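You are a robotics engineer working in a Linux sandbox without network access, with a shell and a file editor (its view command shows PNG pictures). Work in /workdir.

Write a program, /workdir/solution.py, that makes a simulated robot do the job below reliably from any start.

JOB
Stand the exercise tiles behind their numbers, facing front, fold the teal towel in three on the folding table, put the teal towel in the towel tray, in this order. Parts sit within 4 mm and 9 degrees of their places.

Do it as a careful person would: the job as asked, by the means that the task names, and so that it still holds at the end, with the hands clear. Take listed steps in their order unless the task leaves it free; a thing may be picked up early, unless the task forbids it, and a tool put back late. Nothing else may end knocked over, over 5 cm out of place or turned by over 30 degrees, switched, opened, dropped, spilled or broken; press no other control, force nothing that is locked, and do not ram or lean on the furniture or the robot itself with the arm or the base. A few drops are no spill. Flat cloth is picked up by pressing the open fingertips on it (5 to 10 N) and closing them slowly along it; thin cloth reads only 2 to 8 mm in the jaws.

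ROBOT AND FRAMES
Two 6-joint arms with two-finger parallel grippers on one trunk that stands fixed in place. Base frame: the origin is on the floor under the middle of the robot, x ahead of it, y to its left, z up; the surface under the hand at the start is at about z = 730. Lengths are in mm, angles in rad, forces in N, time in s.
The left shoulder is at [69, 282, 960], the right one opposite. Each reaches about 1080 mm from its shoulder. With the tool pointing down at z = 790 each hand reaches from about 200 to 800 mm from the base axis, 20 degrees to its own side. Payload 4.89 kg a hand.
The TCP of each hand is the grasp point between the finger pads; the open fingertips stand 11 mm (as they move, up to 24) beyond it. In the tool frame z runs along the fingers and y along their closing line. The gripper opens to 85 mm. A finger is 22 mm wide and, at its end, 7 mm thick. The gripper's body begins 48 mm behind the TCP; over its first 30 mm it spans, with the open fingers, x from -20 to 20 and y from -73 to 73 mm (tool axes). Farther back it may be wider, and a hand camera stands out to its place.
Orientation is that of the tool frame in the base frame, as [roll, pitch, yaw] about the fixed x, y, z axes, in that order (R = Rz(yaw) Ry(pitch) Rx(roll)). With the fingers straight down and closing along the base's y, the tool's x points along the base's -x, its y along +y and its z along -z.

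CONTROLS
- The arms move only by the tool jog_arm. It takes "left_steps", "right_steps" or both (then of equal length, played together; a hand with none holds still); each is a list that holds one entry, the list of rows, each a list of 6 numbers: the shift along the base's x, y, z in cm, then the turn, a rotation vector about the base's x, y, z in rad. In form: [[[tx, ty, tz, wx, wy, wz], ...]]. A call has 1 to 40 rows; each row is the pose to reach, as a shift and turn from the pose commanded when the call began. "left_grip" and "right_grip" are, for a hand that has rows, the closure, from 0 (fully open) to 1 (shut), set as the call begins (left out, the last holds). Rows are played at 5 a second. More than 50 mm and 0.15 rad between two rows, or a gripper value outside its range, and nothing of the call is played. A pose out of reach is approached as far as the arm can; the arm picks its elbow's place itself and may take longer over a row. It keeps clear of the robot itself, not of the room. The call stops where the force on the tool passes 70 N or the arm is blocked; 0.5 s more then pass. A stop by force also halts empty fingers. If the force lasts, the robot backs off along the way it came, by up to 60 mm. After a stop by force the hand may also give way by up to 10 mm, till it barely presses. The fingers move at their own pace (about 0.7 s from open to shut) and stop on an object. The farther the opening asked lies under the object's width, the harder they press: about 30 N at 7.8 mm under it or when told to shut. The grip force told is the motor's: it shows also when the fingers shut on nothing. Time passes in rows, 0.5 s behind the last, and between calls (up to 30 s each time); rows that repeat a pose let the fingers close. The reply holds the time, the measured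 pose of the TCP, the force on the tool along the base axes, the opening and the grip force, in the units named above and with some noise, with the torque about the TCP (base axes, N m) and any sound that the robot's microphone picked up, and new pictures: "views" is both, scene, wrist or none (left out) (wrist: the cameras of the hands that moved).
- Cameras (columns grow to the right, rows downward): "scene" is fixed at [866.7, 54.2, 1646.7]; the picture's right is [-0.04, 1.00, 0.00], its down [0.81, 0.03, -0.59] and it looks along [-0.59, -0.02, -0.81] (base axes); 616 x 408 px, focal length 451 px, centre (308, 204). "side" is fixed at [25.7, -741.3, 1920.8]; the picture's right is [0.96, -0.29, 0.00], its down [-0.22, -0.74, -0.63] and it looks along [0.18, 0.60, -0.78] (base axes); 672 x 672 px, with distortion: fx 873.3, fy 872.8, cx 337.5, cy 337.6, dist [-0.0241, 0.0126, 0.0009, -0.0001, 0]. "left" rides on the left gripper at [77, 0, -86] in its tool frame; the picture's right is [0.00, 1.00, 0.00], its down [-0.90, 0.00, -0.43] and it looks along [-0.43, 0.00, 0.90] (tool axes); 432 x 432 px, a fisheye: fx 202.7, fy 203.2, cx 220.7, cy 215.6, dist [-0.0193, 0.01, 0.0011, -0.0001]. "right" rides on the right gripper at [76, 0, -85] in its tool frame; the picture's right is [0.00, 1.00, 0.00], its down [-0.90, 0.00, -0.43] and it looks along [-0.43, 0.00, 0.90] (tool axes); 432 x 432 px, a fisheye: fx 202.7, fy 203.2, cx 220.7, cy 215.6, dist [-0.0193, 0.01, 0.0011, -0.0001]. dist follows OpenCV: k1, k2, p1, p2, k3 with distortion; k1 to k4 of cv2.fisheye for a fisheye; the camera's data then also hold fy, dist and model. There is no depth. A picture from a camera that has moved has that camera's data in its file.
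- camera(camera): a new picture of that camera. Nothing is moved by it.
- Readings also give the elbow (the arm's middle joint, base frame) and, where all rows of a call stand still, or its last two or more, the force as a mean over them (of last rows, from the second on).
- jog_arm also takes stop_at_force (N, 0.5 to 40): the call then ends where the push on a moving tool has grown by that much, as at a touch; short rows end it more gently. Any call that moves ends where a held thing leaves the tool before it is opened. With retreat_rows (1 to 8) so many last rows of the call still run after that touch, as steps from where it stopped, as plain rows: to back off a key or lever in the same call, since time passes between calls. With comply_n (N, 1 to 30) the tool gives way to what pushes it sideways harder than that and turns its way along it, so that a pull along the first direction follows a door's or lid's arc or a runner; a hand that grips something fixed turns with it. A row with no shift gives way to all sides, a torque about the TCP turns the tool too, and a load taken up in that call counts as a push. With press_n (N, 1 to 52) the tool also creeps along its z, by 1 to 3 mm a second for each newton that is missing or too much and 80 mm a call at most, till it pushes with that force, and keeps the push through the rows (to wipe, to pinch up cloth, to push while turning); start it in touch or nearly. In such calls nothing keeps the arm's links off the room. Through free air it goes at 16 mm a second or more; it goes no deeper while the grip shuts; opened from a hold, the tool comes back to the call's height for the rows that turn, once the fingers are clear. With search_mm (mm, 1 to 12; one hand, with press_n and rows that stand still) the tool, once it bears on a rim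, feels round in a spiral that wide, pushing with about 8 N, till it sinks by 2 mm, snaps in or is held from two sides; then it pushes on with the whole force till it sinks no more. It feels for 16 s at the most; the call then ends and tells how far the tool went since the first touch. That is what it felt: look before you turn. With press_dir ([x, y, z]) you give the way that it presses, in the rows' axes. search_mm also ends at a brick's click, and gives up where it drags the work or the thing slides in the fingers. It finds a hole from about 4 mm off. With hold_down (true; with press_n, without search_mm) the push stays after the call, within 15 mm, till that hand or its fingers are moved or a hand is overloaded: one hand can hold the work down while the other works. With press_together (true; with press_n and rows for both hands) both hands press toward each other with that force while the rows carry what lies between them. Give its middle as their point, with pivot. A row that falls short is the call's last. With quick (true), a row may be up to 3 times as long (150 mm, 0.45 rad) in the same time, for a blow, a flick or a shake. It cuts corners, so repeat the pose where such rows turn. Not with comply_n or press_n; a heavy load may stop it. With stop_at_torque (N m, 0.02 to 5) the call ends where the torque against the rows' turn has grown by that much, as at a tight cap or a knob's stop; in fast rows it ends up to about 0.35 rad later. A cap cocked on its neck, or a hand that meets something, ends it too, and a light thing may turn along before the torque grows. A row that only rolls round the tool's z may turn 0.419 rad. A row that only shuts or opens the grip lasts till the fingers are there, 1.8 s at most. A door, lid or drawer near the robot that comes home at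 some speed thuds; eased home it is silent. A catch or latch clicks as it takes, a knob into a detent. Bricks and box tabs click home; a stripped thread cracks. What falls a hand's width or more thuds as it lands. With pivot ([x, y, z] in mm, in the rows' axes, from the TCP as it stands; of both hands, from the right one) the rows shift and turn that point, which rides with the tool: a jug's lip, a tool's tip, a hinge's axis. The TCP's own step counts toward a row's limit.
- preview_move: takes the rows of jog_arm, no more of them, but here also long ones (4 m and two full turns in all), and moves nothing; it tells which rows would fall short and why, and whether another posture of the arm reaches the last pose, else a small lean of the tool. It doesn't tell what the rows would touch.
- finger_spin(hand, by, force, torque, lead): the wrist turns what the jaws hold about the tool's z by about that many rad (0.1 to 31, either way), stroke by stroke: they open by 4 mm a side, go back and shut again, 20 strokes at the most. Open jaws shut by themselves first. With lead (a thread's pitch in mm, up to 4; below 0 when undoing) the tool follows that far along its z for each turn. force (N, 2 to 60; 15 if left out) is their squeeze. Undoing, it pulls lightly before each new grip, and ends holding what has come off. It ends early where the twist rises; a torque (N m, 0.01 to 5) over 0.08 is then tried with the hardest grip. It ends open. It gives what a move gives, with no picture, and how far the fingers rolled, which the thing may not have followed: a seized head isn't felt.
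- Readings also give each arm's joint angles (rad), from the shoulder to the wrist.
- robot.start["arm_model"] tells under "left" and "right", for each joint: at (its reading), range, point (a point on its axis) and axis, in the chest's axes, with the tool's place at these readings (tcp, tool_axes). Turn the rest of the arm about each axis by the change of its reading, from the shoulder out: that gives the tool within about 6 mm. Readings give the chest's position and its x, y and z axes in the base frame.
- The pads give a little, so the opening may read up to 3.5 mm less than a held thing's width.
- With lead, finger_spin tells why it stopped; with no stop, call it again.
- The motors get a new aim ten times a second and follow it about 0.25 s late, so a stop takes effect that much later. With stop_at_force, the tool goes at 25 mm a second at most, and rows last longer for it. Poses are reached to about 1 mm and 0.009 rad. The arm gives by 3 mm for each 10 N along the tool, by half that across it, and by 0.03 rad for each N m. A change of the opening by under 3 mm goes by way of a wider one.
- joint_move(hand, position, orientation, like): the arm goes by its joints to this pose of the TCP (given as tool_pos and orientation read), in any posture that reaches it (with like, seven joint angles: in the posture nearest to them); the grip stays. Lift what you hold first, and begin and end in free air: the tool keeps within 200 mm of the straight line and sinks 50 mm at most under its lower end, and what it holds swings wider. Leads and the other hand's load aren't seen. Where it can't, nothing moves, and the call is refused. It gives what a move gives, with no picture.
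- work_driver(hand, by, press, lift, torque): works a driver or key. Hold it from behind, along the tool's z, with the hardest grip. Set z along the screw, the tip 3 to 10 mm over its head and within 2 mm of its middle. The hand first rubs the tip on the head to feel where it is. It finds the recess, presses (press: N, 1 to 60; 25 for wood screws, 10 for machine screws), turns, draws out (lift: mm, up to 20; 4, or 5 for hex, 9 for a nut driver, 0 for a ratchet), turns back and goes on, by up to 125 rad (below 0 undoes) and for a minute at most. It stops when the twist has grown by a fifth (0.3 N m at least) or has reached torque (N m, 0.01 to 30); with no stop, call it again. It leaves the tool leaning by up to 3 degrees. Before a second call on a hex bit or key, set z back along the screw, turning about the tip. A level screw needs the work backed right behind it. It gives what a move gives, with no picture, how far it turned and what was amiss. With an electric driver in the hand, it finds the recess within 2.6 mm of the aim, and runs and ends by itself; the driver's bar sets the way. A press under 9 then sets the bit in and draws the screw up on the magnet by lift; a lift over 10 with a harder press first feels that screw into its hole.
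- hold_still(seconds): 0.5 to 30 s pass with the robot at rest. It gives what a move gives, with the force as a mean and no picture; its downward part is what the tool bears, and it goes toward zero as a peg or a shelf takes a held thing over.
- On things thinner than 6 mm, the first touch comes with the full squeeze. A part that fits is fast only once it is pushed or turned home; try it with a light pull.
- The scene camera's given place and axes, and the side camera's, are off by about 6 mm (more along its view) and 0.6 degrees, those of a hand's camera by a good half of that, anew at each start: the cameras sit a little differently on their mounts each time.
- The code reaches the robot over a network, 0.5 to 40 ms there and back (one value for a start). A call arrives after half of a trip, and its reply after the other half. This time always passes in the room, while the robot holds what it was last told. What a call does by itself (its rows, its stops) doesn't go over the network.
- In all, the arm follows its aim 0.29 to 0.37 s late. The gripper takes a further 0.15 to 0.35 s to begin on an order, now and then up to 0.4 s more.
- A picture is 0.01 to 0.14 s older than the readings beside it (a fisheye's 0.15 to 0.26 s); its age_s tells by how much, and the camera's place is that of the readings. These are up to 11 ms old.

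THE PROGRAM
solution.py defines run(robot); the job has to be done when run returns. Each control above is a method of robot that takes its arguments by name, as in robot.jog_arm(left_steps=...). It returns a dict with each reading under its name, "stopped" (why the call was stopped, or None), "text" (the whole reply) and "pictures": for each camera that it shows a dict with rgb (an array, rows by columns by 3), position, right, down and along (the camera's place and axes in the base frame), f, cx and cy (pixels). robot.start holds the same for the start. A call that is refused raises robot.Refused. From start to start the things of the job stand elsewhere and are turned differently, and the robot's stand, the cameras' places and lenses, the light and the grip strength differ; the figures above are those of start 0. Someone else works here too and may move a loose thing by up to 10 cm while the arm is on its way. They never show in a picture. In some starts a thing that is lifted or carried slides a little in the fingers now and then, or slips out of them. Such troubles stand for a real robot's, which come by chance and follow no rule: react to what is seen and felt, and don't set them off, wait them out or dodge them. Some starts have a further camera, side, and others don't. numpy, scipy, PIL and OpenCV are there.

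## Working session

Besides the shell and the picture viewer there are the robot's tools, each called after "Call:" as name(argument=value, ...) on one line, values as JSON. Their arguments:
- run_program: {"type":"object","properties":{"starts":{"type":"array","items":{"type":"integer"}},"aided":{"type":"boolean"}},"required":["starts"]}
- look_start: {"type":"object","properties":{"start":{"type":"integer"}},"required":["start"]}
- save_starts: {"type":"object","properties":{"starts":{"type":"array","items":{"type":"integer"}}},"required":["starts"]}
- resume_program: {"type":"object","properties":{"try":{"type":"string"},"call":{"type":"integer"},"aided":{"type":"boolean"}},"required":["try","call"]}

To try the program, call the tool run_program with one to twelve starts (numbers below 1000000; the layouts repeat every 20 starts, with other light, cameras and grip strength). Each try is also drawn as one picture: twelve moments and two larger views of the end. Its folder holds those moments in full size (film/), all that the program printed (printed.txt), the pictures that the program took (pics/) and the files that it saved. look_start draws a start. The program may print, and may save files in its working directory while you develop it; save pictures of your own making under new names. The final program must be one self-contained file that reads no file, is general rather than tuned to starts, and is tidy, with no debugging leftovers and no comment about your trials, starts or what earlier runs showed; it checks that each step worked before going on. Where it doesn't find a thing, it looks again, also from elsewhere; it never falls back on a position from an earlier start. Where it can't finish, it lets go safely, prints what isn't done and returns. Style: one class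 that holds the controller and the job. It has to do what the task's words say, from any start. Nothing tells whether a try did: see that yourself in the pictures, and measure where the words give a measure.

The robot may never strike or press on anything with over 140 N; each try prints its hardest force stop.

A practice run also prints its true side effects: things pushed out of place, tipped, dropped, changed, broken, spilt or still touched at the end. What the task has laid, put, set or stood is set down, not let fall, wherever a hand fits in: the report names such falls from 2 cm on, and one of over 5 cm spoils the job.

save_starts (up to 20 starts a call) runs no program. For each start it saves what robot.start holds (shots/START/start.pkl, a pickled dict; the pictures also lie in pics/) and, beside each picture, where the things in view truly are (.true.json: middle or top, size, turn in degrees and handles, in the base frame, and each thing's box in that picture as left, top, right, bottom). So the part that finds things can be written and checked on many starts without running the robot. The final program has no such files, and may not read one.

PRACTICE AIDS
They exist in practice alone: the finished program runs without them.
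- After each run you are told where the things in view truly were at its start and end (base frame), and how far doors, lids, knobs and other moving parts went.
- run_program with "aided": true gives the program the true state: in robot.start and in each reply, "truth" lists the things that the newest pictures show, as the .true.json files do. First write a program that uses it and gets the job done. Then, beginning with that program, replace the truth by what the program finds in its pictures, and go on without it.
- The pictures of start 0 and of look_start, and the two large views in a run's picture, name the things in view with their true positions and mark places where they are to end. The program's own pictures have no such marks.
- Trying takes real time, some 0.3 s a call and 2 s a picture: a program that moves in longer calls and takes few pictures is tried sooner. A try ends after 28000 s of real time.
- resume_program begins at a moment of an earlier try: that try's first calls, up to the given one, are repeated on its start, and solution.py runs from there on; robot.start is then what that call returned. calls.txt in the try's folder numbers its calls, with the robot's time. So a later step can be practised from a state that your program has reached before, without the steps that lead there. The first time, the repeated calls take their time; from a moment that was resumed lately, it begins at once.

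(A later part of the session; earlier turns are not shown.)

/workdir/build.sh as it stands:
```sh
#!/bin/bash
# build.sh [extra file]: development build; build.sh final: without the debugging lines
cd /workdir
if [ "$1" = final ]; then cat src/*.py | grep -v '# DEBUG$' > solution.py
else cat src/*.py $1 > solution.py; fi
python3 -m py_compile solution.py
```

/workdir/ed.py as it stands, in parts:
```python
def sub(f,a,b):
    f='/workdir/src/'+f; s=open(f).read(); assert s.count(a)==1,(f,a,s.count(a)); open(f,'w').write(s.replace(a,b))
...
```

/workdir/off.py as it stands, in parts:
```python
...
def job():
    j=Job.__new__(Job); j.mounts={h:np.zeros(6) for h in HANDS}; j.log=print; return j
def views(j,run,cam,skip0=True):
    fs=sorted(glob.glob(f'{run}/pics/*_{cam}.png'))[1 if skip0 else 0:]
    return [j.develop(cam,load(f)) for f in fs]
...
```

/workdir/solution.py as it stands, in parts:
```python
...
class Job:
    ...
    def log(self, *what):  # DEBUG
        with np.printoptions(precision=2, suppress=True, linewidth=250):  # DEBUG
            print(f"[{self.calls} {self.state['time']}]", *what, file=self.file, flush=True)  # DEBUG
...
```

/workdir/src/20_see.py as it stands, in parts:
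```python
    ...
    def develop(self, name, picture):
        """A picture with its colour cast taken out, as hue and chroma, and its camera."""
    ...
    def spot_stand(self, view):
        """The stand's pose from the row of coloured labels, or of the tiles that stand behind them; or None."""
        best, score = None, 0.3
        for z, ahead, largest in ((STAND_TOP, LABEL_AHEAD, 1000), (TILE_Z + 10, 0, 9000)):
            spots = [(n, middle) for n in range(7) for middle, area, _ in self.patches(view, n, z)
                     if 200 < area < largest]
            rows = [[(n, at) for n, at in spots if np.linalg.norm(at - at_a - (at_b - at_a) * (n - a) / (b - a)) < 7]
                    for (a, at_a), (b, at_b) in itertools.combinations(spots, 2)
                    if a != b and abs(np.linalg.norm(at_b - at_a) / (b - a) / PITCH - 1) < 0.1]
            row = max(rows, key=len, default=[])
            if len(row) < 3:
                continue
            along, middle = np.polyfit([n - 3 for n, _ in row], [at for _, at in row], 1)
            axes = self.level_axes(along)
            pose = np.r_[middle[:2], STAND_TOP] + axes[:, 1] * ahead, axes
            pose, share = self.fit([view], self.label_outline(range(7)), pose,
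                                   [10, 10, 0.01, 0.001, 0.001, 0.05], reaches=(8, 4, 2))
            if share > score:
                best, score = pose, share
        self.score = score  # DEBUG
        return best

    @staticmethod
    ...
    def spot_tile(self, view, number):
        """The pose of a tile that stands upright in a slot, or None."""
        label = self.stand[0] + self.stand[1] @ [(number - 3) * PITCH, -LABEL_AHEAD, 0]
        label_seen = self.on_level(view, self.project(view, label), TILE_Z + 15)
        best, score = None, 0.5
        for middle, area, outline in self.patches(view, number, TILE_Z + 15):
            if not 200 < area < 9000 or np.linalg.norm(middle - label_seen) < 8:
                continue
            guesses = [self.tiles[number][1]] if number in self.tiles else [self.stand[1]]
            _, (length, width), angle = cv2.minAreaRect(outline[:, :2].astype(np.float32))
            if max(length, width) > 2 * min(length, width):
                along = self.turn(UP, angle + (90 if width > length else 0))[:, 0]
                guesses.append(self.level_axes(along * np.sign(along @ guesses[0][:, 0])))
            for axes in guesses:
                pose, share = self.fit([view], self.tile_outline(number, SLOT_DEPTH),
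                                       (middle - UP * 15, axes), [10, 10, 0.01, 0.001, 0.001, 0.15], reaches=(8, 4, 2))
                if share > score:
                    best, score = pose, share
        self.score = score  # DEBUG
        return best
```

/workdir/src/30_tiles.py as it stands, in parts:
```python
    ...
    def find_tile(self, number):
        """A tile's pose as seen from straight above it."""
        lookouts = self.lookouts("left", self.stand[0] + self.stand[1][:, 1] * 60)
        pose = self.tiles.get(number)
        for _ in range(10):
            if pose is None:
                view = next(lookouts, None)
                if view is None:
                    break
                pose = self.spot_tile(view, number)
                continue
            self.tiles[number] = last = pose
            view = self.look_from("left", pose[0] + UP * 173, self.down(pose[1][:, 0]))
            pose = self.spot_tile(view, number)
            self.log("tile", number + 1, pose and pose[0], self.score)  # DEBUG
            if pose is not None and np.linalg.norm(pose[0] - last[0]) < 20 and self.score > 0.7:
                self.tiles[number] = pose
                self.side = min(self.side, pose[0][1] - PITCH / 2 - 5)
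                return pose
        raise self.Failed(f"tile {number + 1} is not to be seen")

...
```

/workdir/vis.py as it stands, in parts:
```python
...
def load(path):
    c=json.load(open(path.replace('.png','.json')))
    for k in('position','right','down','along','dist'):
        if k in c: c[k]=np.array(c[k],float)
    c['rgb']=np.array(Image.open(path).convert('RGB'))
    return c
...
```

```bash
cd /workdir && cat src/50_towel*; cat inj.py plans.py layouts.py empty.py
```

```text
    # ------------------------------------------------------------------ towel

    def look_down(self, spot):
        return self.look_from("left", (spot[0], max(spot[1], -330), 1100), self.down([-1, 0]), 950)

    def find_tray(self):
        """Find the tray, and the table's near edge before it."""
        spots = [(380, 170), (450, 50), (450, 300), (330, 50), (330, 300), (560, 170), (400, -200)]
        for spot in ([self.tray[0]] if self.tray else []) + spots:
            for _ in range(3):
                view = self.look_down(spot)
                tray = self.spot_tray(view)
                if tray is None:
                    break
                middle, ahead, whole = tray
                if whole and np.linalg.norm(middle - spot) < 70:
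                    self.tray = middle, ahead
                    self.front = self.front or self.spot_front(view)
                    self.log("tray", self.tray, "front", self.front)  # DEBUG
                    return
                spot = middle
        raise self.Failed("the tray is not to be seen")

    def find_towel(self, near):
        """The towel's outline, from two places above it, and one of the two views."""
        for spot in (near, (450, -200), (450, 100), (600, -300), (300, -300), (400, 350)):
            for _ in range(3):
                views = [self.look_down(np.add(spot, shift)) for shift in ((30, 90), (-30, -20))]
                outline = self.spot_towel(views)
                if outline is None:
                    break
                middle, ahead, size = self.box(outline)
                self.log("towel", middle, ahead, size, round(self.area(outline)), round(self.area(outline) / size.prod(), 3))  # DEBUG
                if np.linalg.norm(middle - spot) < 90:
                    return outline, views[1]
                spot = middle
        raise self.Failed("the towel is not to be seen")

    def bed(self):
        """The middle of the towel's near edge when it is laid: beside the other things, in reach of both hands."""
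        side = min(self.tray[0][1] - TRAY[1] / 2, self.slot(6)[0][1] - 45, self.side)
        return np.array([max(self.front + 70, 345), side - 55 - WIDTH / 2])

    def choose_corners(self, outline, near=None):
        """The two corners, left and right, that look most like the ends of a short edge, near a place if given."""
        def rating(pair):
            _, length, winding = self.hem(*pair)
            middle = (pair[0]["tip"] + pair[1]["tip"]) / 2
            return (pair[0]["flaw"] + pair[1]["flaw"] + min(abs(length - WIDTH + 8) / 12, 8) + winding
                    + (0 if near is None else np.linalg.norm(middle - near) / 40))

        corners = self.corners(outline)
        pairs = [pair for pair in itertools.combinations(corners, 2)
                 if np.linalg.norm(pair[0]["tip"] - pair[1]["tip"]) > 190]
        self.log("corners", *[(c["tip"].round().tolist(), round(float(c["flaw"]), 1)) for c in corners], sorted(round(float(rating(p)), 1) for p in pairs)[:3])  # DEBUG
        if not pairs:
            raise self.Missed("the towel shows no two corners")
        return sorted(min(pairs, key=rating), key=lambda corner: -corner["tip"][1] - 0.3 * corner["tip"][0])

    def bites(self, pair):
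        """For each hand, where to pinch the edge between two corners, and the way into the cloth there."""
        bites = {}
        for hand, corner, other in zip(HANDS, pair, pair[::-1]):
            forward = self.hem(corner, other)[0]
            along, across = corner["edges"][forward], corner["edges"][1 - forward]
            inward = self.unit(across - along * (across @ along))
            place = corner["tip"] + along * MARGIN + inward * (BITE - JAWS / 2)
            overhang = self.front + 14 + abs(inward[0]) * JAWS / 2 - place[0]
            bites[hand] = place + along * np.clip(overhang / max(along[0], 0.3), 0, 90), inward
        return bites

    def grip_for(self, hand, bite, goal, spin=0.0):
        """The upright axes for a bite that best let the wrist go on to a goal, turning by spin degrees."""
        def strain(axes):
            turned = self.turn(UP, spin) @ axes
            heading, roll = self.heading(hand, (*bite[0], TABLE_Z), axes)
            reached, last_roll = self.heading(hand, (*goal[:2], TABLE_Z), turned)
            facing_other = turned[1, 0] * SIDE[hand] < -0.5
            return max(abs(roll), abs(last_roll)) + abs(reached - heading - spin) + 30 * facing_other

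        return min((self.down(side * np.cross(UP, [*bite[1], 0])) for side in (-1, 1)), key=strain)

    def pinch(self, bites, grips, outline=None, layers=1):
        """Press the fingertips on the cloth and close them along it.

        A flat towel's outline, if given, is checked once more from close by. On several layers
        the hands tip their outer fingers down to the table, and the inner ones stay in place.
        """
        jaws, tip, shift = (JAWS, 0, 0) if layers == 1 else (STACK_JAWS, -8, STACK_JAWS / 5)
        paths = {}
        for hand, (place, inward) in bites.items():
            middle, inward = np.array([*place, TABLE_Z + TIP]), np.r_[inward, 0]
            axes = self.lean(hand, middle, self.turn(np.cross(UP, inward), tip) @ grips[hand], inward)
            paths[hand] = [(middle + UP * height, axes) for height in (190, 70, 10)]
        if not self.reaches(paths):
            raise self.Missed("the towel lies out of the hands' reach")
        self.travel({hand: path[:1] for hand, path in paths.items()}, rest=0, opening=jaws, exact=False)
        self.travel({hand: path[1:2] for hand, path in paths.items()}, rest=3, exact=False)
        if any(np.linalg.norm(self.place(hand) - path[1][0]) > 10 for hand, path in paths.items()):
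            raise self.Missed("the hands do not get to the towel")
        if outline is None and hasattr(self, "o") and "left" in bites: self.still_there(self.look("left"), self.o, bites["left"][0])  # DEBUG
        if outline is not None and not self.still_there(self.look("left"), outline, bites["left"][0]):
            raise self.Missed("the towel has moved")
        self.travel({hand: path[2:] for hand, path in paths.items()}, step=6, stop_at_force=10, exact=False)
        press = dict(press_n=7, press_dir=[0, 0, -1])
        self.stay(bites, 10, **press)
        for opening in (jaws / 2, 0):
            self.travel({hand: [(self.place(hand) + np.r_[bites[hand][1], 0] * shift, None)] for hand in bites},
                        step=6, opening=opening, exact=False, **press)
        self.snap("pinched")  # DEBUG
        if not all(self.holds(hand) for hand in bites):
            raise self.Missed("the fingers got no cloth")

    def carry(self, grips, stations, span, **options):
        """Take the middle between the hands through stations (x, y, z); span runs from the right hand to the left."""
        paths = {}
        for hand in grips:
            places = [np.array(station, float) + np.r_[span, 0] * SIDE[hand] / 2 for station in stations]
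            paths[hand] = [(place, self.lean(hand, place, grips[hand])) for place in places]
        return self.travel(paths, **{"step": 18, **options})

    def release(self, hands=HANDS):
        """Open the hands, take them straight up, and make room for the left one to look."""
        self.stay(hands, 4, opening=34)
        self.travel({hand: [(self.place(hand) * [1, 1, 0] + UP * max(self.place(hand)[2], 900), None)]
                     for hand in hands}, step=20, rest=0, exact=False)
        self.snap("released")  # DEBUG
        self.park("right")

    def hang(self, bites, spot, outline):
        """Lift the towel by two bites and draw them taut, the left one at a spot; the hands' axes and span."""
        line = bites["left"][0] - bites["right"][0]
        twist, span = 90 - self.bearing(line), np.linalg.norm(line) - 4
        self.log("hang", spot, bites, twist, span)  # DEBUG
        goals = {"left": spot, "right": spot - [0, span, 0]}
        spins = {hand: twist + (90 - self.bearing(bites[hand][1]) - twist) % 180 - 90 for hand in HANDS}
        grips = {hand: self.grip_for(hand, bites[hand], goals[hand], spins[hand]) for hand in HANDS}
        self.pinch(bites, grips, outline)
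        self.travel({hand: [(self.place(hand) + UP * 90, None)] for hand in HANDS}, step=20, rest=0, exact=False)
        start, end = (self.place("left") + self.place("right")) / 2, (goals["left"] + goals["right"]) / 2
        paths = {hand: [] for hand in HANDS}
        for share, hand in itertools.product((1 / 3, 2 / 3, 1), HANDS):
            place = start + (end - start) * share + self.turn(UP, twist * (share - 1))[:, 1] * SIDE[hand] * span / 2
            paths[hand].append((place, self.lean(hand, place, self.turn(UP, spins[hand] * share) @ grips[hand])))
        self.travel(paths, step=25, exact=False)
        self.touch("right", spot - [0, max(LENGTH + 20, span), 0], force=3, step=3, exact=False)
        if not all(self.holds(hand) for hand in HANDS):
            raise self.Slipped("a hand has lost the towel")
        grips = {hand: self.turn(UP, spins[hand]) @ grips[hand] for hand in HANDS}
        return grips, self.place("left")[1] - self.place("right")[1] - 4

    def lay_out(self, outline, neat):
        """Lift the towel by two corners and lay it down open.

        If they are the ends of a short edge, that third is folded back and True is returned.
        A towel that was not neat before hangs askew, and gets more room.
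        """
        x, y = self.bed() + ([0, 0] if neat else [8, -25])
        left, top = y + WIDTH / 2 - MARGIN, TIP + LENGTH - BITE + (30 if neat else 50)
        bites = self.bites(self.choose_corners(outline, (x, y) if neat else None))
        grips, span = self.hang(bites, np.array([x - 75, left, TABLE_Z + top]), outline if neat else None)
        self.log("span", span)  # DEBUG
        self.snap("hanging")  # DEBUG
        short = span < WIDTH + 20
        if short:
            end = 193 if neat else 165
            path = [(-75, top)] * 6 + [(265, 270), (300, 170), (end + 55, 130), (end + 15, 80), (end, 40)]
        else:
            path = [(280, 380), (280, 290), (150, 170), (40, 70), (10, 40)]
        self.carry(grips, [(x + ahead, left - span / 2, TABLE_Z + up) for ahead, up in path], (0, span), exact=False)
        self.release()
        return short

    def draw_out(self, hand):
        """Lay down a towel that hangs from one hand, drawn out along the table."""
        x, y = self.bed()
        self.park("left" if hand == "right" else "right")
        if hand == "right":
            path = [(x + 90, y + 120, 600), (x + 90, y + 120, 560), (x + 90, -570 + min(y + 300, 0), 40)]
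        else:
            path = [(x, y + 60, 520), (x + 250, y + 100, 40)]
        here = self.place(hand)
        path = [(*here[:2], max(here[2] - TABLE_Z, 450))] + path
        self.carry({hand: self.down([-1, 0])}, np.add(path, UP * TABLE_Z), (0, 0), step=25, exact=False)
        self.release([hand])

    def fetch(self, outline, choice):
        """Lift the towel by one of its corners, so that it falls open, and lay it on the free part of the table."""
        inside = outline.astype(np.float32)
        bites = [(corner["tip"] + way * 34, way) for corner in sorted(self.corners(outline), key=lambda c: c["flaw"])
                 for way in [self.unit(np.sum(corner["edges"], 0))]]
        bites = [bite for bite in bites if bite[0][0] > self.front + 35
                 and cv2.pointPolygonTest(inside, bite[0].tolist(), True) > 8]
        bites.append((self.box(outline)[0], np.array([0.0, 1.0])))
        bite = bites[choice % len(bites)]
        self.park("left")
        self.pinch({"right": bite}, {"right": self.grip_for("right", bite, bite[0])})
        self.draw_out("right")

    def fold_over(self, outline):
        """Fold the near third over the other two."""
        middle, ahead, size = self.box(outline)
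        bites = self.bites(self.choose_corners(outline, middle - ahead * size[0] / 2))
        grips = {hand: self.grip_for(hand, bites[hand], bites[hand][0] + ahead * 260) for hand in HANDS}
        self.pinch(bites, grips, outline)
        start = (self.place("left") + self.place("right"))[:2] / 2
        span = self.across(ahead) * (np.linalg.norm(self.place("left") - self.place("right")) - 2)
        end = middle + ahead * (size[0] / 2 - 38)
        arc = [(0, 10), (0.03, 30), (0.15, 75), (0.35, 110), (0.55, 115), (0.8, 90), (0.95, 55), (1, 33)]
        stations = [(*start + (end - start) * share, TABLE_Z + TIP + height) for share, height in arc]
        try:
            self.carry(grips, stations, span, step=15, exact=False)
        except self.Slipped:
            reached = (self.place("left") + self.place("right"))[0] / 2
            self.carry(grips, [at for at in stations[:0:-1] if at[0] < reached] + stations[:1], span, exact=False)
            raise self.Missed("a corner slipped out of the fingers")
        self.release()

    def put_in_tray(self, outline):
        """Take the folded towel by its two ends, held taut, and set it down in the tray."""
        middle, ahead, size = self.box(outline)
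        goal, across = self.tray[0] + self.tray[1] * 8, self.across(ahead)
        half = size[1] / 2 - STACK_BITE + STACK_JAWS / 2
        bites = {hand: (middle + across * SIDE[hand] * half, -across * SIDE[hand]) for hand in HANDS}
        grips = {hand: self.grip_for(hand, bites[hand], goal + across * SIDE[hand] * half) for hand in HANDS}
        self.pinch(bites, grips, outline, layers=3)
        span = np.linalg.norm(self.place("left") - self.place("right")) - 3
        start = (self.place("left") + self.place("right"))[:2] / 2
        spin = self.turn(UP, self.bearing(self.tray[1]) - self.bearing(ahead))
        ends = {"left": ({hand: spin @ grips[hand] for hand in HANDS}, goal, self.across(self.tray[1]) * span),
                "right": (grips, start, across * span)}
        high, leader = TRAY_RIM + 95, "left"
        try:
            self.carry(grips, [(*start, high)], across * span, step=12, rest=0, exact=False)
            self.carry(ends["left"][0], [(goal[0], start[1], high), (*goal, high)], ends["left"][2], step=25)
        except self.Slipped:
            leader = "left" if self.holds("left") else "right"  # the loose end has to trail
            grips, goal, line = ends[leader]
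            self.carry(grips, [(self.tray[0][0], self.place("left")[1] - span / 2, high), (*goal, high)], line)
        grips, goal, line = ends[leader]
        self.carry(grips, [(*goal, TRAY_RIM + 45)], line, step=15, rest=3, exact=False)
        self.carry(grips, [(*goal, TRAY_FLOOR + TIP + 7)], line, step=5, stop_at_force=6, exact=False)
        self.release()

    def has_shape(self, outline, length, slack):
        """Whether the outline is a rectangle of this length by the towel's width."""
        _, _, size = self.box(outline)
        return (abs(size[0] - length) < slack and abs(size[1] - WIDTH - 3) < slack + 2
                and self.area(outline) > (size[0] - slack - 2) * (size[1] - slack))

    def in_tray(self, outline):
        middle, ahead = self.tray
        return np.all(np.abs((outline - middle) @ np.c_[ahead, self.across(ahead)]) < TRAY / 2 - 3)

    def stow_towel(self):
        """Fold the towel and put it in the tray, looking after each move at what it has brought about."""
        self.find_tray()
        outline, view = self.find_towel(self.bed() + [30, 100])
        folds, opened, setbacks = 0, False, 0
        for attempt in range(24):
            slack, expected = 8 + attempt, self.bed() + [WIDTH / 2, 0]
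            self.o = outline; self.mark(f"step{attempt}")  # DEBUG
            self.log("STEP", attempt, "folds", folds, "opened", opened, "setbacks", setbacks)  # DEBUG
            try:
                if folds == 2 and self.has_shape(outline, LENGTH / 3 + 5, slack + 4):
                    self.done.add("fold")
                    self.find_tray()
                    if self.in_tray(outline):
                        return
                    self.put_in_tray(outline)
                    expected = self.tray[0]
                elif (folds == 1 and self.has_shape(outline, LENGTH * 2 / 3 + 8, slack)
                      and self.box(outline)[2][0] + self.flap(view, outline) > LENGTH + 5 - slack):
                    self.fold_over(outline)
                    folds = 2
                elif setbacks % 3 == 2 or folds == 2:
                    self.done.discard("fold")
                    folds, opened, setbacks = 0, False, setbacks // 3 * 3 + 2
                    self.fetch(outline, attempt % 3)
                    setbacks += 1
                else:
                    neat = opened and self.area(outline) > 0.52 * LENGTH * WIDTH
                    folds, opened, setbacks = 0, False, setbacks + (not neat and attempt > 0)
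                    opened = self.lay_out(outline, neat)
                    folds = int(opened and neat)
            except self.Missed as trouble:
                self.log("missed", trouble)  # DEBUG
                self.release()
            except self.Slipped as trouble:
                self.log("slipped", trouble)  # DEBUG
                self.let_down()
            outline, view = self.find_towel(expected)
        raise self.Failed("the towel does not come to lie as it should")

    def let_down(self):
        for hand in HANDS:
            if self.holds(hand):
                return self.draw_out(hand)
        return self.release()

import inspect
class Faulty(Job):
    plan = None
    def jog(self, steps, opening=None, **options):
        names = [f.function for f in inspect.stack()]
        if self.plan and opening is None and self.plan[0] in names and not (self.plan[0] == "lay_out" and "hang" in names) and all(self.holds(h) for h in HANDS):
            where, nth, share, hands, stops = self.plan
            self.seen = getattr(self, "seen", 0) + 1
            if self.seen == nth:
                self.plan = None
                k = max(int(len(next(iter(steps.values()))[0]) * share), 1)
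                Job.jog(self, {h: [r[0][:k]] for h, r in steps.items()}, **options)
                self.log("INJECT", where, nth, hands)
                self.stay(hands, 3, opening=30); self.stay(hands, 4, opening=0); self.snap("injected")
                if stops: return "stopped: the held thing left the tool"
                rest = {}
                for h, r in steps.items():
                    b = np.array(r[0][k - 1])
                    rest[h] = [[np.r_[np.array(x[:3]) - b[:3], (Rotation.from_rotvec(x[3:]) * Rotation.from_rotvec(b[3:]).inv()).as_rotvec()].tolist() for x in r[0][k:]]]
                return Job.jog(self, rest, **options)
        return Job.jog(self, steps, opening, **options)
    def stand_tiles(self):
        self.park("right")
        view = self.find_stand(calibrate=True)
        for n in range(7):
            p = self.spot_tile(view, n)
            if p is not None: self.side = min(self.side, p[0][1] - PITCH / 2 - 5)
    def stray_tiles(self): return []
def layout(robot):
    c = [t["centre"][:2] for t in robot.start["truth"] if t["name"] == "exercise stand"][0]
    return int(np.argmin(np.linalg.norm(np.array(LAYOUTS) - c, axis=1)))
L, R, B = ["left"], ["right"], ["left", "right"]
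def run(robot):
    j = Faulty(robot); j.plan = PLANS[layout(robot)]; j.log("PLAN", j.plan); j.run()
PLANS = {0: ("hang", 2, 0.5, ["left"], True), 1: ("hang", 2, 0.95, ["right"], True), 3: ("hang", 5, 0.95, ["left"], False),
         4: ("lay_out", 3, 0.5, ["right"], True), 5: ("fold_over", 1, 0.5, ["left"], True), 6: ("fold_over", 1, 0.4, ["right"], False),
         8: ("put_in_tray", 1, 0.8, ["left"], True), 9: ("put_in_tray", 2, 0.5, ["right"], True), 12: ("hang", 2, 0.95, ["left", "right"], True),
         13: ("hang", 5, 0.95, ["left", "right"], True), 15: ("put_in_tray", 2, 0.5, ["left"], True), 18: ("hang", 2, 0.6, ["right"], False)}
LAYOUTS = [[517, 91], [521, 149], [592, 14], [513, 123], [510, 55], [520, 167], [521, 139], [625, 194], [566, 155], [512, 173], [528, -19], [539, -2], [525, 190], [516, 255], [517, 223], [533, 212], [628, 86], [574, 25], [527, 274], [514, 265]]
```

```bash
cd /workdir && cat ed.py && python3 - <<'E'
from ed import *
sub('src/20_see.py','''                if share > score:
                    best, score = pose, share
        self.score = score  # DEBUG
        return best
''','''                if share > score:
                    best, score = pose, share
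        return best, score
''')
sub('src/20_see.py','''        self.score = score  # DEBUG
''','')
sub('src/20_see.py','''"""The pose of a tile that stands upright in a slot, or None."""''','''"""The pose of a tile that stands upright in a slot, or None, and how well it fits the picture."""''')
sub('src/30_tiles.py','''                pose = self.spot_tile(view, number)
                continue''','''                pose, _ = self.spot_tile(view, number)
                continue''')
sub('src/30_tiles.py','''            pose = self.spot_tile(view, number)
            self.log("tile", number + 1, pose and pose[0], self.score)  # DEBUG
            if pose is not None and np.linalg.norm(pose[0] - last[0]) < 20 and self.score > 0.7:''','''            pose, share = self.spot_tile(view, number)
            self.log("tile", number + 1, pose and pose[0], share)  # DEBUG
            if share > 0.7 and np.linalg.norm(pose[0] - last[0]) < 20:''')
sub('src/30_tiles.py','''            pose = self.spot_tile(view, number)
            if pose is not None:
                self.tiles''','''            pose, _ = self.spot_tile(view, number)
            if pose is not None:
                self.tiles''')
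sub('inj.py','p = self.spot_tile(view, n)','p, _ = self.spot_tile(view, n)')
E
grep -n "score" src/*.py | head -20; ./build.sh final && grep -n "DEBUG\|self.log\|self.calls\|self.snap" solution.py; python3 -m pyflakes solution.py 2>/dev/null; ./build.sh empty.py; wc -l solution.py
```

```text
def sub(f,a,b):
    f='/workdir/src/'+f; s=open(f).read(); assert s.count(a)==1,(f,a,s.count(a)); open(f,'w').write(s.replace(a,b))
def cut(f,a,b,new=''):
    """replace from marker a up to marker b (None: the end)"""
    f='/workdir/src/'+f; s=open(f).read(); i=s.index(a); k=len(s) if b is None else s.index(b,i+1); open(f,'w').write(s[:i]+new+s[k:])
src/20_see.py:160:        best, score = None, 0.3
src/20_see.py:175:            if share > score:
src/20_see.py:176:                best, score = pose, share
src/20_see.py:177:        self.score = score  # DEBUG
src/20_see.py:218:        best, score = None, 0.5
src/20_see.py:230:                if share > score:
src/20_see.py:231:                    best, score = pose, share
src/20_see.py:232:        self.score = score  # DEBUG
src/30_tiles.py:61:            self.log("tile", number + 1, pose and pose[0], self.score)  # DEBUG
src/30_tiles.py:62:            if pose is not None and np.linalg.norm(pose[0] - last[0]) < 20 and self.score > 0.7:
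1196 solution.pyTraceback (most recent call last):
  File "<stdin>", line 2, in <module>
  File "/workdir/ed.py", line 2, in sub
    f='/workdir/src/'+f; s=open(f).read(); assert s.count(a)==1,(f,a,s.count(a)); open(f,'w').write(s.replace(a,b))
                           ~~~~^^^
FileNotFoundError: [Errno 2] No such file or directory: '/workdir/src/src/20_see.py'
```

```bash
cd /workdir && python3 - <<'E'
from ed import *
sub('20_see.py','''                if share > score:
                    best, score = pose, share
        self.score = score  # DEBUG
        return best
''','''                if share > score:
                    best, score = pose, share
        return best, score
''')
sub('20_see.py','''        self.score = score  # DEBUG
''','')
sub('20_see.py','''"""The pose of a tile that stands upright in a slot, or None."""''','''"""The pose of a tile that stands upright in a slot, or None, and how well it fits the picture."""''')
sub('30_tiles.py','''                pose = self.spot_tile(view, number)
                continue''','''                pose, _ = self.spot_tile(view, number)
                continue''')
sub('30_tiles.py','''            pose = self.spot_tile(view, number)
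            self.log("tile", number + 1, pose and pose[0], self.score)  # DEBUG
            if pose is not None and np.linalg.norm(pose[0] - last[0]) < 20 and self.score > 0.7:''','''            pose, share = self.spot_tile(view, number)
            self.log("tile", number + 1, pose and pose[0], share)  # DEBUG
            if share > 0.7 and np.linalg.norm(pose[0] - last[0]) < 20:''')
sub('30_tiles.py','''            pose = self.spot_tile(view, number)
            if pose is not None:
                self.tiles''','''            pose, _ = self.spot_tile(view, number)
            if pose is not None:
                self.tiles''')
sub('../inj.py','p = self.spot_tile(view, n)','p, _ = self.spot_tile(view, n)')
E
grep -n "score" src/*.py | head -20; ./build.sh final && grep -n "DEBUG\|self.log\|self.calls\|self.snap" solution.py; ./build.sh empty.py; wc -l solution.py
```

```text
src/20_see.py:160:        best, score = None, 0.3
src/20_see.py:175:            if share > score:
src/20_see.py:176:                best, score = pose, share
src/20_see.py:217:        best, score = None, 0.5
src/20_see.py:229:                if share > score:
src/20_see.py:230:                    best, score = pose, share
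src/20_see.py:231:        return best, score
1194 solution.py
```

```bash
cd /workdir && ./build.sh final && cp solution.py keep/final_028.py
```

```text
(no output)
```

Call:
run_program(starts=[102,110,117])

```text
start 102: the program ran to its end; ended at 106 s after 65 calls; force stops 0; side effects: none; picture: runs/028_start102/film.png
truly, at the start (base frame, mm): exercise stand middle [592.0, 13.0, 743.0], turned -93.0 degrees; exercise tile middle [684.0, 15.0, 777.0], turned -90.0 degrees; exercise tile middle [684.0, -91.0, 777.0], turned -90.0 degrees; exercise tile middle [684.0, 227.0, 777.0], turned -90.0 degrees; exercise tile middle [684.0, -38.0, 777.0], turned -90.0 degrees; exercise tile middle [684.0, 174.0, 777.0], turned -90.0 degrees; exercise tile middle [684.0, 68.0, 777.0], turned -90.0 degrees; exercise tile middle [684.0, 121.0, 777.0], turned -90.0 degrees; teal towel middle [401.0, -301.0, 750.0], its own corners [[399.0, -327.0, 733.0], [468.0, -403.0, 737.0], [486.0, -181.0, 743.0], [222.0, -241.0, 733.0]], 33% lying open; folding table top [635.0, -445.0, 730.0], turned -90.0 degrees; towel tray top [395.0, 75.0, 735.0], turned -90.0 degrees; tile holder middle [680.0, 68.0, 743.0], turned -90.0 degrees; purple shorts middle [851.0, -478.0, 768.0], its own corners (two of the hem, then the upper outer ends) [[807.0, -464.0, 736.0], [805.0, -595.0, 736.0], [909.0, -602.0, 741.0], [947.0, -457.0, 737.0]], the middle of its top edge [865.0, -556.0, 736.0], 18% lying open; wash basket middle [869.0, -350.0, 772.0], turned -95.0 degrees; towel tray middle [395.0, 75.0, 745.0], turned -90.0 degrees; thumb nut middle [633.0, 355.0, 737.0], turned -90.0 degrees
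truly, at the end (base frame, mm): exercise stand middle [592.0, 13.0, 743.0], turned -93.0 degrees; exercise tile middle [605.0, 171.0, 777.0], turned -93.0 degrees; exercise tile middle [602.0, 118.0, 777.0], turned -93.0 degrees; exercise tile middle [684.0, 227.0, 777.0], turned -90.0 degrees; exercise tile middle [685.0, -38.0, 777.0], turned -90.0 degrees; exercise tile middle [684.0, 174.0, 777.0], turned -90.0 degrees; exercise tile middle [684.0, 68.0, 777.0], turned -90.0 degrees; exercise tile middle [684.0, 121.0, 777.0], turned -90.0 degrees; teal towel middle [401.0, -301.0, 750.0], its own corners [[399.0, -327.0, 733.0], [468.0, -403.0, 737.0], [486.0, -181.0, 743.0], [222.0, -241.0, 733.0]], 33% lying open; folding table top [635.0, -445.0, 730.0], turned -90.0 degrees; towel tray top [395.0, 75.0, 735.0], turned -90.0 degrees; side rail middle [650.0, 555.0, 747.0], turned -90.0 degrees; keeper strip middle [650.0, 510.0, 746.0], turned -90.0 degrees; side rail middle [650.0, 605.0, 747.0], turned -90.0 degrees; thumb nut middle [525.0, 355.0, 737.0], turned -90.0 degrees; keeper strip middle [650.0, 462.0, 746.0], turned -90.0 degrees
Stopped: tile 3 is not to be seen.
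Not done: stand the tiles behind their numbers; fold the towel in three; put the towel in the tray.

start 110: the program ran to its end; ended at 495 s after 263 calls; force stops 0; side effects: none; picture: runs/028_start110/film.png
truly, at the start (base frame, mm): exercise stand middle [528.0, -19.0, 743.0], turned -87.0 degrees; exercise tile middle [644.0, 59.0, 777.0], turned -93.0 degrees; exercise tile middle [639.0, -47.0, 777.0], turned -93.0 degrees; exercise tile middle [654.0, 271.0, 777.0], turned -93.0 degrees; exercise tile middle [641.0, 6.0, 777.0], turned -93.0 degrees; exercise tile middle [651.0, 218.0, 777.0], turned -93.0 degrees; exercise tile middle [646.0, 112.0, 777.0], turned -93.0 degrees; exercise tile middle [649.0, 165.0, 777.0], turned -93.0 degrees; teal towel middle [351.0, -251.0, 750.0], its own corners [[349.0, -277.0, 733.0], [418.0, -353.0, 737.0], [436.0, -131.0, 743.0], [172.0, -191.0, 733.0]], 33% lying open; folding table top [585.0, -395.0, 730.0], turned -90.0 degrees; towel tray top [345.0, 125.0, 735.0], turned -90.0 degrees; tile holder middle [642.0, 112.0, 743.0], turned -93.0 degrees; press cap middle [688.0, 405.0, 738.0], turned -90.0 degrees; purple shorts middle [819.0, -402.0, 768.0], its own corners (two of the hem, then the upper outer ends) [[774.0, -392.0, 736.0], [783.0, -522.0, 736.0], [888.0, -520.0, 741.0], [912.0, -371.0, 737.0]], the middle of its top edge [840.0, -477.0, 736.0], 18% lying open; thumb nut middle [637.0, 405.0, 737.0], turned -90.0 degrees; press cap middle [736.0, 405.0, 738.0], turned -90.0 degrees
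truly, at the end (base frame, mm): exercise stand middle [527.0, -22.0, 743.0], turned -87.0 degrees; exercise tile middle [523.0, 137.0, 777.0], turned -87.0 degrees; exercise tile middle [525.0, 84.0, 777.0], turned -87.0 degrees; exercise tile middle [528.0, 31.0, 777.0], turned -87.0 degrees; exercise tile middle [531.0, -22.0, 777.0], turned -87.0 degrees; exercise tile middle [534.0, -75.0, 777.0], turned -86.0 degrees; exercise tile middle [537.0, -128.0, 777.0], turned -87.0 degrees; exercise tile middle [539.0, -181.0, 777.0], turned -87.0 degrees; teal towel middle [349.0, 133.0, 744.0], its own corners [[285.0, -8.0, 746.0], [285.0, 278.0, 746.0], [425.0, 277.0, 750.0], [427.0, -13.0, 745.0]], 35% lying open; folding table top [585.0, -395.0, 730.0], turned -90.0 degrees; towel tray top [345.0, 125.0, 735.0], turned -90.0 degrees; keeper strip middle [600.0, 560.0, 746.0], turned -90.0 degrees; keeper strip middle [600.0, 512.0, 746.0], turned -90.0 degrees; thumb nut middle [475.0, 405.0, 737.0], turned -90.0 degrees; side rail middle [600.0, 605.0, 747.0], turned -90.0 degrees; keeper strip middle [600.0, 464.0, 746.0], turned -90.0 degrees
The job is done.

start 117: the program ran to its end; ended at 445 s after 246 calls; force stops 0; side effects: none; picture: runs/028_start117/film.png
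truly, at the start (base frame, mm): exercise stand middle [574.0, 25.0, 743.0], turned -89.0 degrees; exercise tile middle [656.0, -19.0, 777.0], turned -91.0 degrees; exercise tile middle [654.0, -125.0, 777.0], turned -91.0 degrees; exercise tile middle [659.0, 193.0, 777.0], turned -91.0 degrees; exercise tile middle [655.0, -72.0, 777.0], turned -91.0 degrees; exercise tile middle [658.0, 140.0, 777.0], turned -91.0 degrees; exercise tile middle [657.0, 34.0, 777.0], turned -91.0 degrees; exercise tile middle [657.0, 87.0, 777.0], turned -91.0 degrees; teal towel middle [401.0, -301.0, 750.0], its own corners [[399.0, -327.0, 733.0], [468.0, -402.0, 737.0], [486.0, -181.0, 743.0], [222.0, -241.0, 733.0]], 33% lying open; folding table top [635.0, -445.0, 730.0], turned -90.0 degrees; towel tray top [395.0, 75.0, 735.0], turned -90.0 degrees; tile holder middle [653.0, 34.0, 743.0], turned -91.0 degrees; towel tray middle [395.0, 75.0, 745.0], turned -90.0 degrees; thumb nut middle [525.0, 355.0, 737.0], turned -90.0 degrees; purple shorts middle [832.0, -477.0, 768.0], its own corners (two of the hem, then the upper outer ends) [[787.0, -464.0, 736.0], [788.0, -594.0, 736.0], [893.0, -599.0, 741.0], [927.0, -453.0, 737.0]], the middle of its top edge [848.0, -554.0, 736.0], 18% lying open; thumb nut middle [579.0, 355.0, 737.0], turned -90.0 degrees
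truly, at the end (base frame, mm): exercise stand middle [574.0, 25.0, 743.0], turned -89.0 degrees; exercise tile middle [574.0, 183.0, 777.0], turned -88.0 degrees; exercise tile middle [574.0, 130.0, 777.0], turned -89.0 degrees; exercise tile middle [576.0, 78.0, 777.0], turned -89.0 degrees; exercise tile middle [578.0, 24.0, 777.0], turned -89.0 degrees; exercise tile middle [579.0, -29.0, 777.0], turned -89.0 degrees; exercise tile middle [581.0, -82.0, 777.0], turned -88.0 degrees; exercise tile middle [582.0, -135.0, 777.0], turned -89.0 degrees; teal towel middle [401.0, 84.0, 744.0], its own corners [[337.0, -58.0, 746.0], [338.0, 228.0, 747.0], [478.0, 228.0, 751.0], [476.0, -63.0, 739.0]], 33% lying open; folding table top [635.0, -445.0, 730.0], turned -90.0 degrees; towel tray top [395.0, 75.0, 735.0], turned -90.0 degrees; side rail middle [650.0, 555.0, 747.0], turned -90.0 degrees; keeper strip middle [650.0, 510.0, 746.0], turned -90.0 degrees; side rail middle [650.0, 605.0, 747.0], turned -90.0 degrees; thumb nut middle [525.0, 355.0, 737.0], turned -90.0 degrees; keeper strip middle [650.0, 462.0, 746.0], turned -90.0 degrees
The job is done.
```

```bash
cd /workdir && ls runs/028_start102 runs/028_start102/pics && cat runs/028_start102/calls.txt | tail -45 | cut -c1-150; cat off.py | head -40
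```

```text
runs/028_start102:
calls.txt
film
film.png
pics
printed.txt
solution.py

runs/028_start102/pics:
000_left.json
000_left.png
000_right.json
000_right.png
000_scene.json
000_scene.png
000_side.json
000_side.png
003_left.json
003_left.png
006_left.json
006_left.png
008_left.json
008_left.png
011_left.json
011_left.png
013_left.json
013_left.png
016_left.json
016_left.png
018_left.json
018_left.png
026_left.json
026_left.png
040_left.json
040_left.png
042_left.json
042_left.png
050_left.json
050_left.png
064_left.json
064_left.png
066_left.json
066_left.png
069_left.json
069_left.png
071_left.json
071_left.png
074_left.json
074_left.png
076_left.json
076_left.png
079_left.json
079_left.png
21 33.0 s camera
22 34.8 s jog_arm
23 37.0 s jog_arm
24 38.3 s jog_arm
25 39.7 s jog_arm
26 41.2 s jog_arm
27 42.6 s jog_arm
28 44.0 s jog_arm
29 45.9 s jog_arm
30 47.0 s jog_arm
31 49.8 s jog_arm
32 49.9 s camera
33 51.4 s jog_arm
34 51.5 s camera
35 54.4 s jog_arm
36 55.6 s jog_arm
37 57.9 s jog_arm
38 59.2 s jog_arm
39 63.2 s jog_arm
40 63.2 s camera
41 65.0 s jog_arm
42 67.1 s jog_arm
43 68.3 s jog_arm
44 69.8 s jog_arm
45 71.2 s jog_arm
46 72.7 s jog_arm
47 74.2 s jog_arm
48 76.3 s jog_arm
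49 77.3 s jog_arm
50 81.0 s jog_arm
51 81.0 s camera
52 83.7 s jog_arm
53 83.7 s camera
54 86.4 s jog_arm
55 86.4 s camera
56 90.2 s jog_arm
57 90.2 s camera
58 93.9 s jog_arm
59 94.0 s camera
60 97.7 s jog_arm
61 97.7 s camera
62 101.0 s jog_arm
63 101.0 s camera
64 102.0 s jog_arm
65 105.6 s jog_arm
import glob,json,re,numpy as np,cv2,time
from vis import load,save
exec(''.join(open(f).read() for f in sorted(glob.glob('/workdir/src/*.py'))))
def job():
    j=Job.__new__(Job); j.mounts={h:np.zeros(6) for h in HANDS}; j.log=print; return j
def views(j,run,cam,skip0=True):
    fs=sorted(glob.glob(f'{run}/pics/*_{cam}.png'))[1 if skip0 else 0:]
    return [j.develop(cam,load(f)) for f in fs]
def things(s):
    out={}
    for f in glob.glob(f'/workdir/shots/{s%20}/pics/*.true.json'):
        for t in json.load(open(f))['things']: out.setdefault(t['name'],{})[tuple(t.get('centre',t.get('top')))]=t
    return {k:list(v.values()) for k,v in out.items()}
np.set_printoptions(precision=2,suppress=True,linewidth=200)
```

View /workdir/runs/028_start102/film.png

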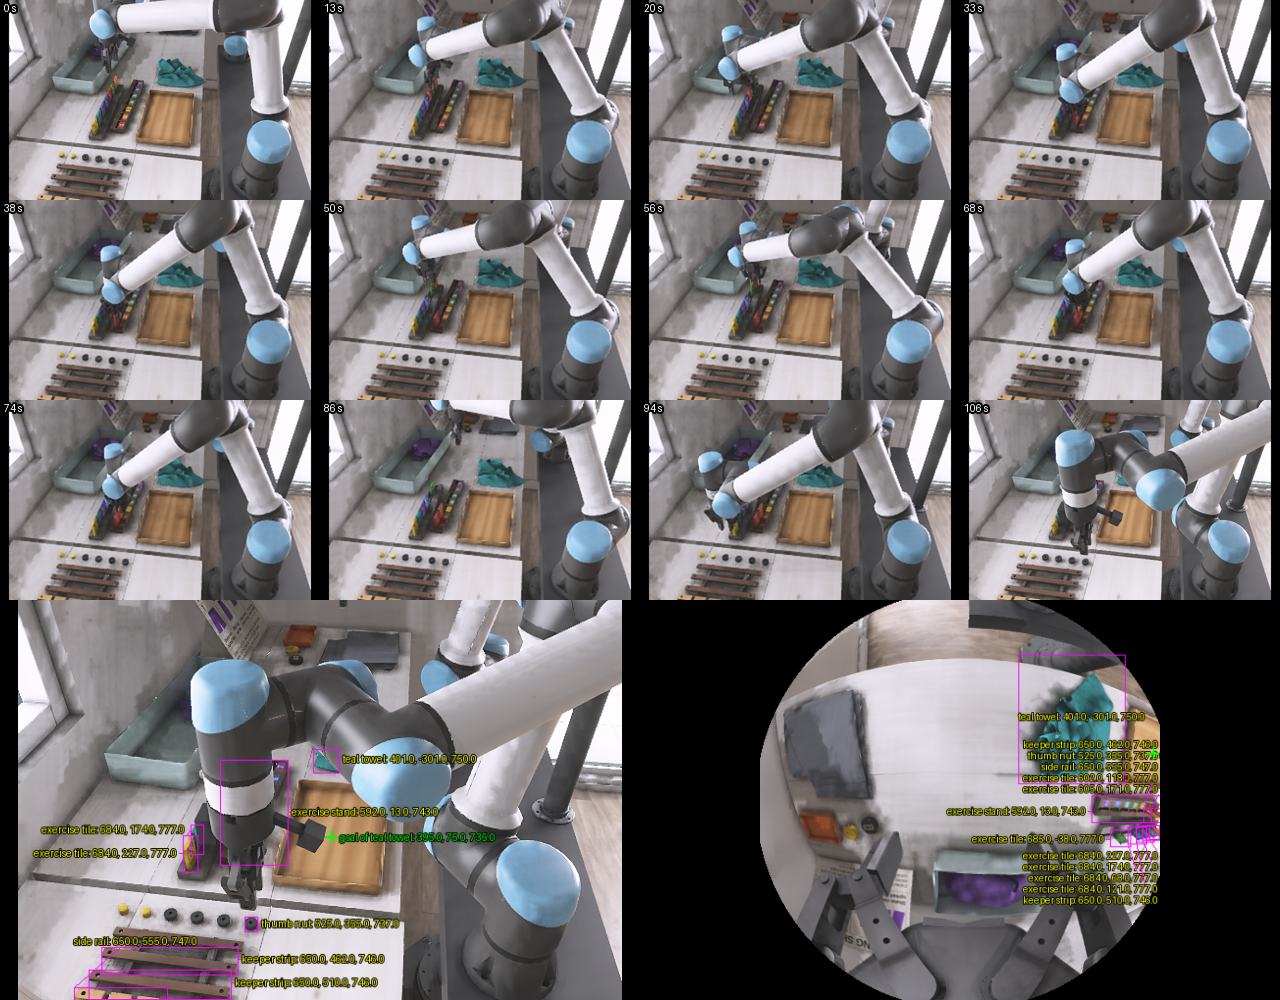

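```bash
cd /workdir && cat mont.py; P=runs/028_start102/pics; python3 mont.py pics/m.png 3 432 $P/003_left.png $P/064_left.png $P/066_left.png $P/069_left.png $P/074_left.png $P/079_left.png
```

```text
import sys
from PIL import Image, ImageDraw
def mont(files,out,cols=3,size=None):
    ims=[Image.open(f).convert('RGB') for f in files]
    if size: ims=[im.resize((size,int(im.height*size/im.width)),Image.LANCZOS) for im in ims]
    w=max(i.width for i in ims);h=max(i.height for i in ims)
    W=Image.new('RGB',(w*min(cols,len(ims)),h*((len(ims)+cols-1)//cols)))
    for k,im in enumerate(ims):
        ImageDraw.Draw(im).text((3,3),files[k].split('/')[-1],fill=(255,0,0))
        W.paste(im,(w*(k%cols),h*(k//cols)))
    W.save(out)
if __name__=='__main__':
    mont(sys.argv[4:],sys.argv[1],int(sys.argv[2]),int(sys.argv[3]) or None)
```

View /workdir/pics/m.png

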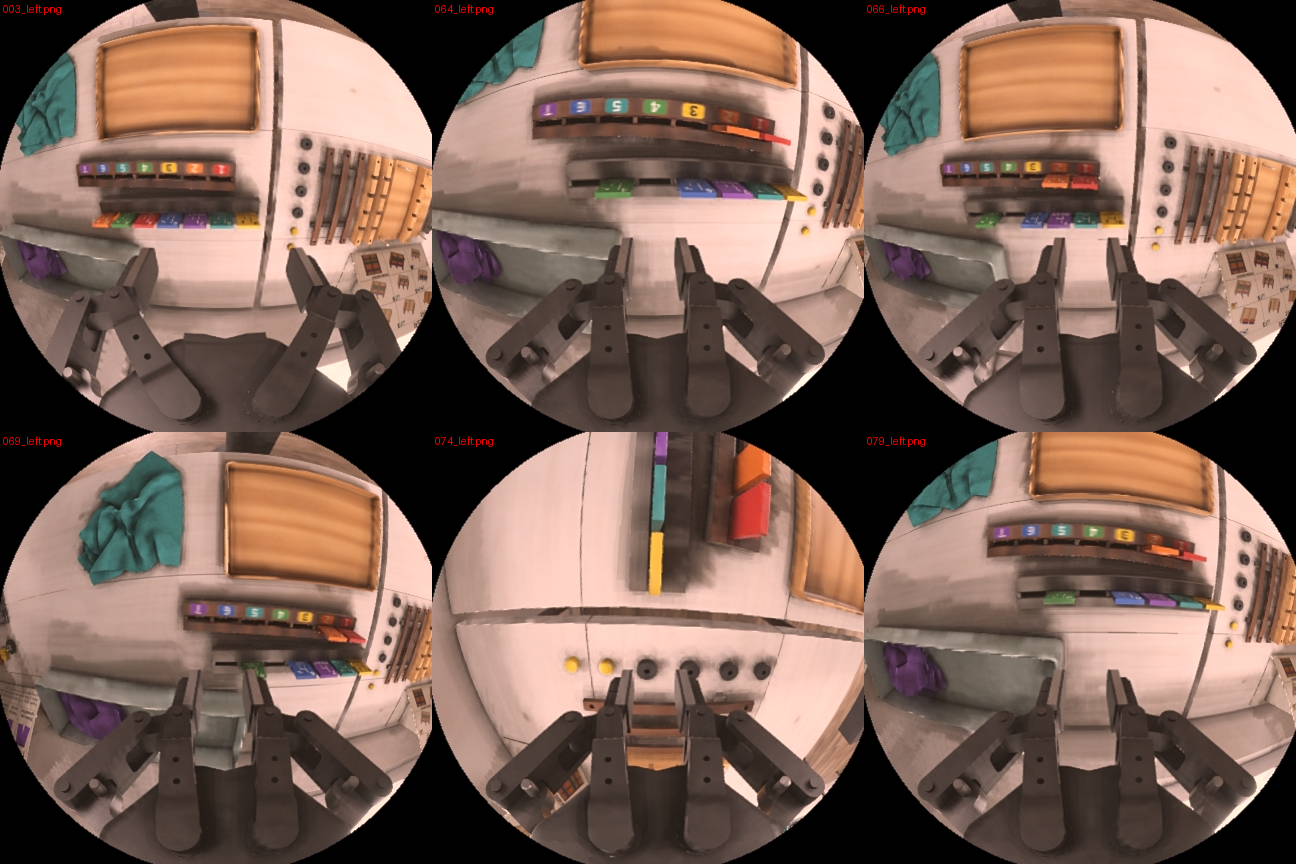

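```bash
cd /workdir && cat > t18.py <<'E'
from off import *
import sys
for run in sorted(glob.glob('runs/*_start*')):
    fs=sorted(glob.glob(run+'/pics/*_left.png'))
    if len(fs)<3: continue
    out=[]
    for f in fs[1:2]:
        rgb=load(f)['rgb'].astype(np.float32)
        high,low=rgb.max(-1),rgb.min(-1)
        m=(high>110)&(high<250)
        g=rgb[m&(high-low<0.2*high)]; g2=rgb[m&(high-low<0.4*high)]
        out.append((len(g),len(g2),np.median(g/g.mean(-1,keepdims=True),0),np.median(g2/g2.mean(-1,keepdims=True),0)))
    a=out[0]
    if np.ptp(a[3])>0.12: print(run,a[0],a[1],a[2].round(3),a[3].round(3))
E
python3 t18.py | awk '{k=$1; sub(/.*start/,"",k); if(!(k in s)){s[k]=1; print}}'
python3 - <<'E'
from off import *
j=job(); vs=views(j,'runs/028_start102','left')
v=vs[-3]
for f,pix in (('074',[(223,128),(225,140),(225,75),(222,20)]),):
    v=j.develop('left',load(f'runs/028_start102/pics/{f}_left.png'))
    for p in pix: print(p,v['rgb'][p[1],p[0]],v['hue'][p[1],p[0]],v['saturation'][p[1],p[0]],v['value'][p[1],p[0]])
    print(v['rgb'][100,120],v['saturation'][100,120])
E
```

```text
runs/025_start27 57160 65774 [1.06 1.   0.94] [1.07 1.   0.94]
runs/025_start37 48418 60281 [1.07 1.   0.94] [1.07 0.99 0.94]
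runs/026_start24 68499 76748 [1.07 0.99 0.94] [1.07 0.99 0.94]
runs/028_start102 2739 57144 [1.1  0.99 0.91] [1.17 0.95 0.88]
(223, 128) [255 190  70] 38.918915 0.72549015 1.0
(225, 140) [254 190  71] 39.016388 0.7204724 0.99607843
(225, 75) [ 95 150 144] 173.45451 0.36666662 0.5882353
(222, 20) [89 62 73] 335.55557 0.3033707 0.34901962
[249 204 192] 0.22891562
```

Call:
save_starts(starts=[200,201,202,203,204,205,206,207,208,209,210,211,212,213,214,215,216,217,218,219])

```text
shots/200: start.pkl, pics/000_scene.true.json, pics/000_right.true.json, pics/000_left.true.json, pics/000_side.true.json
shots/201: start.pkl, pics/000_scene.true.json, pics/000_right.true.json, pics/000_left.true.json, pics/000_side.true.json
shots/202: start.pkl, pics/000_scene.true.json, pics/000_right.true.json, pics/000_left.true.json, pics/000_side.true.json
shots/203: start.pkl, pics/000_scene.true.json, pics/000_right.true.json, pics/000_left.true.json, pics/000_side.true.json
shots/204: start.pkl, pics/000_scene.true.json, pics/000_right.true.json, pics/000_left.true.json, pics/000_side.true.json
shots/205: start.pkl, pics/000_scene.true.json, pics/000_right.true.json, pics/000_left.true.json, pics/000_side.true.json
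shots/206: start.pkl, pics/000_scene.true.json, pics/000_right.true.json, pics/000_left.true.json, pics/000_side.true.json
shots/207: start.pkl, pics/000_scene.true.json, pics/000_right.true.json, pics/000_left.true.json, pics/000_side.true.json
shots/208: start.pkl, pics/000_scene.true.json, pics/000_right.true.json, pics/000_left.true.json, pics/000_side.true.json
shots/209: start.pkl, pics/000_scene.true.json, pics/000_right.true.json, pics/000_left.true.json, pics/000_side.true.json
shots/210: start.pkl, pics/000_scene.true.json, pics/000_right.true.json, pics/000_left.true.json, pics/000_side.true.json
shots/211: start.pkl, pics/000_scene.true.json, pics/000_right.true.json, pics/000_left.true.json, pics/000_side.true.json
shots/212: start.pkl, pics/000_scene.true.json, pics/000_right.true.json, pics/000_left.true.json, pics/000_side.true.json
shots/213: start.pkl, pics/000_scene.true.json, pics/000_right.true.json, pics/000_left.true.json, pics/000_side.true.json
shots/214: start.pkl, pics/000_scene.true.json, pics/000_right.true.json, pics/000_left.true.json, pics/000_side.true.json
shots/215: start.pkl, pics/000_scene.true.json, pics/000_right.true.json, pics/000_left.true.json, pics/000_side.true.json
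shots/216: start.pkl, pics/000_scene.true.json, pics/000_right.true.json, pics/000_left.true.json, pics/000_side.true.json
shots/217: start.pkl, pics/000_scene.true.json, pics/000_right.true.json, pics/000_left.true.json, pics/000_side.true.json
shots/218: start.pkl, pics/000_scene.true.json, pics/000_right.true.json, pics/000_left.true.json, pics/000_side.true.json
shots/219: start.pkl, pics/000_scene.true.json, pics/000_right.true.json, pics/000_left.true.json, pics/000_side.true.json
```

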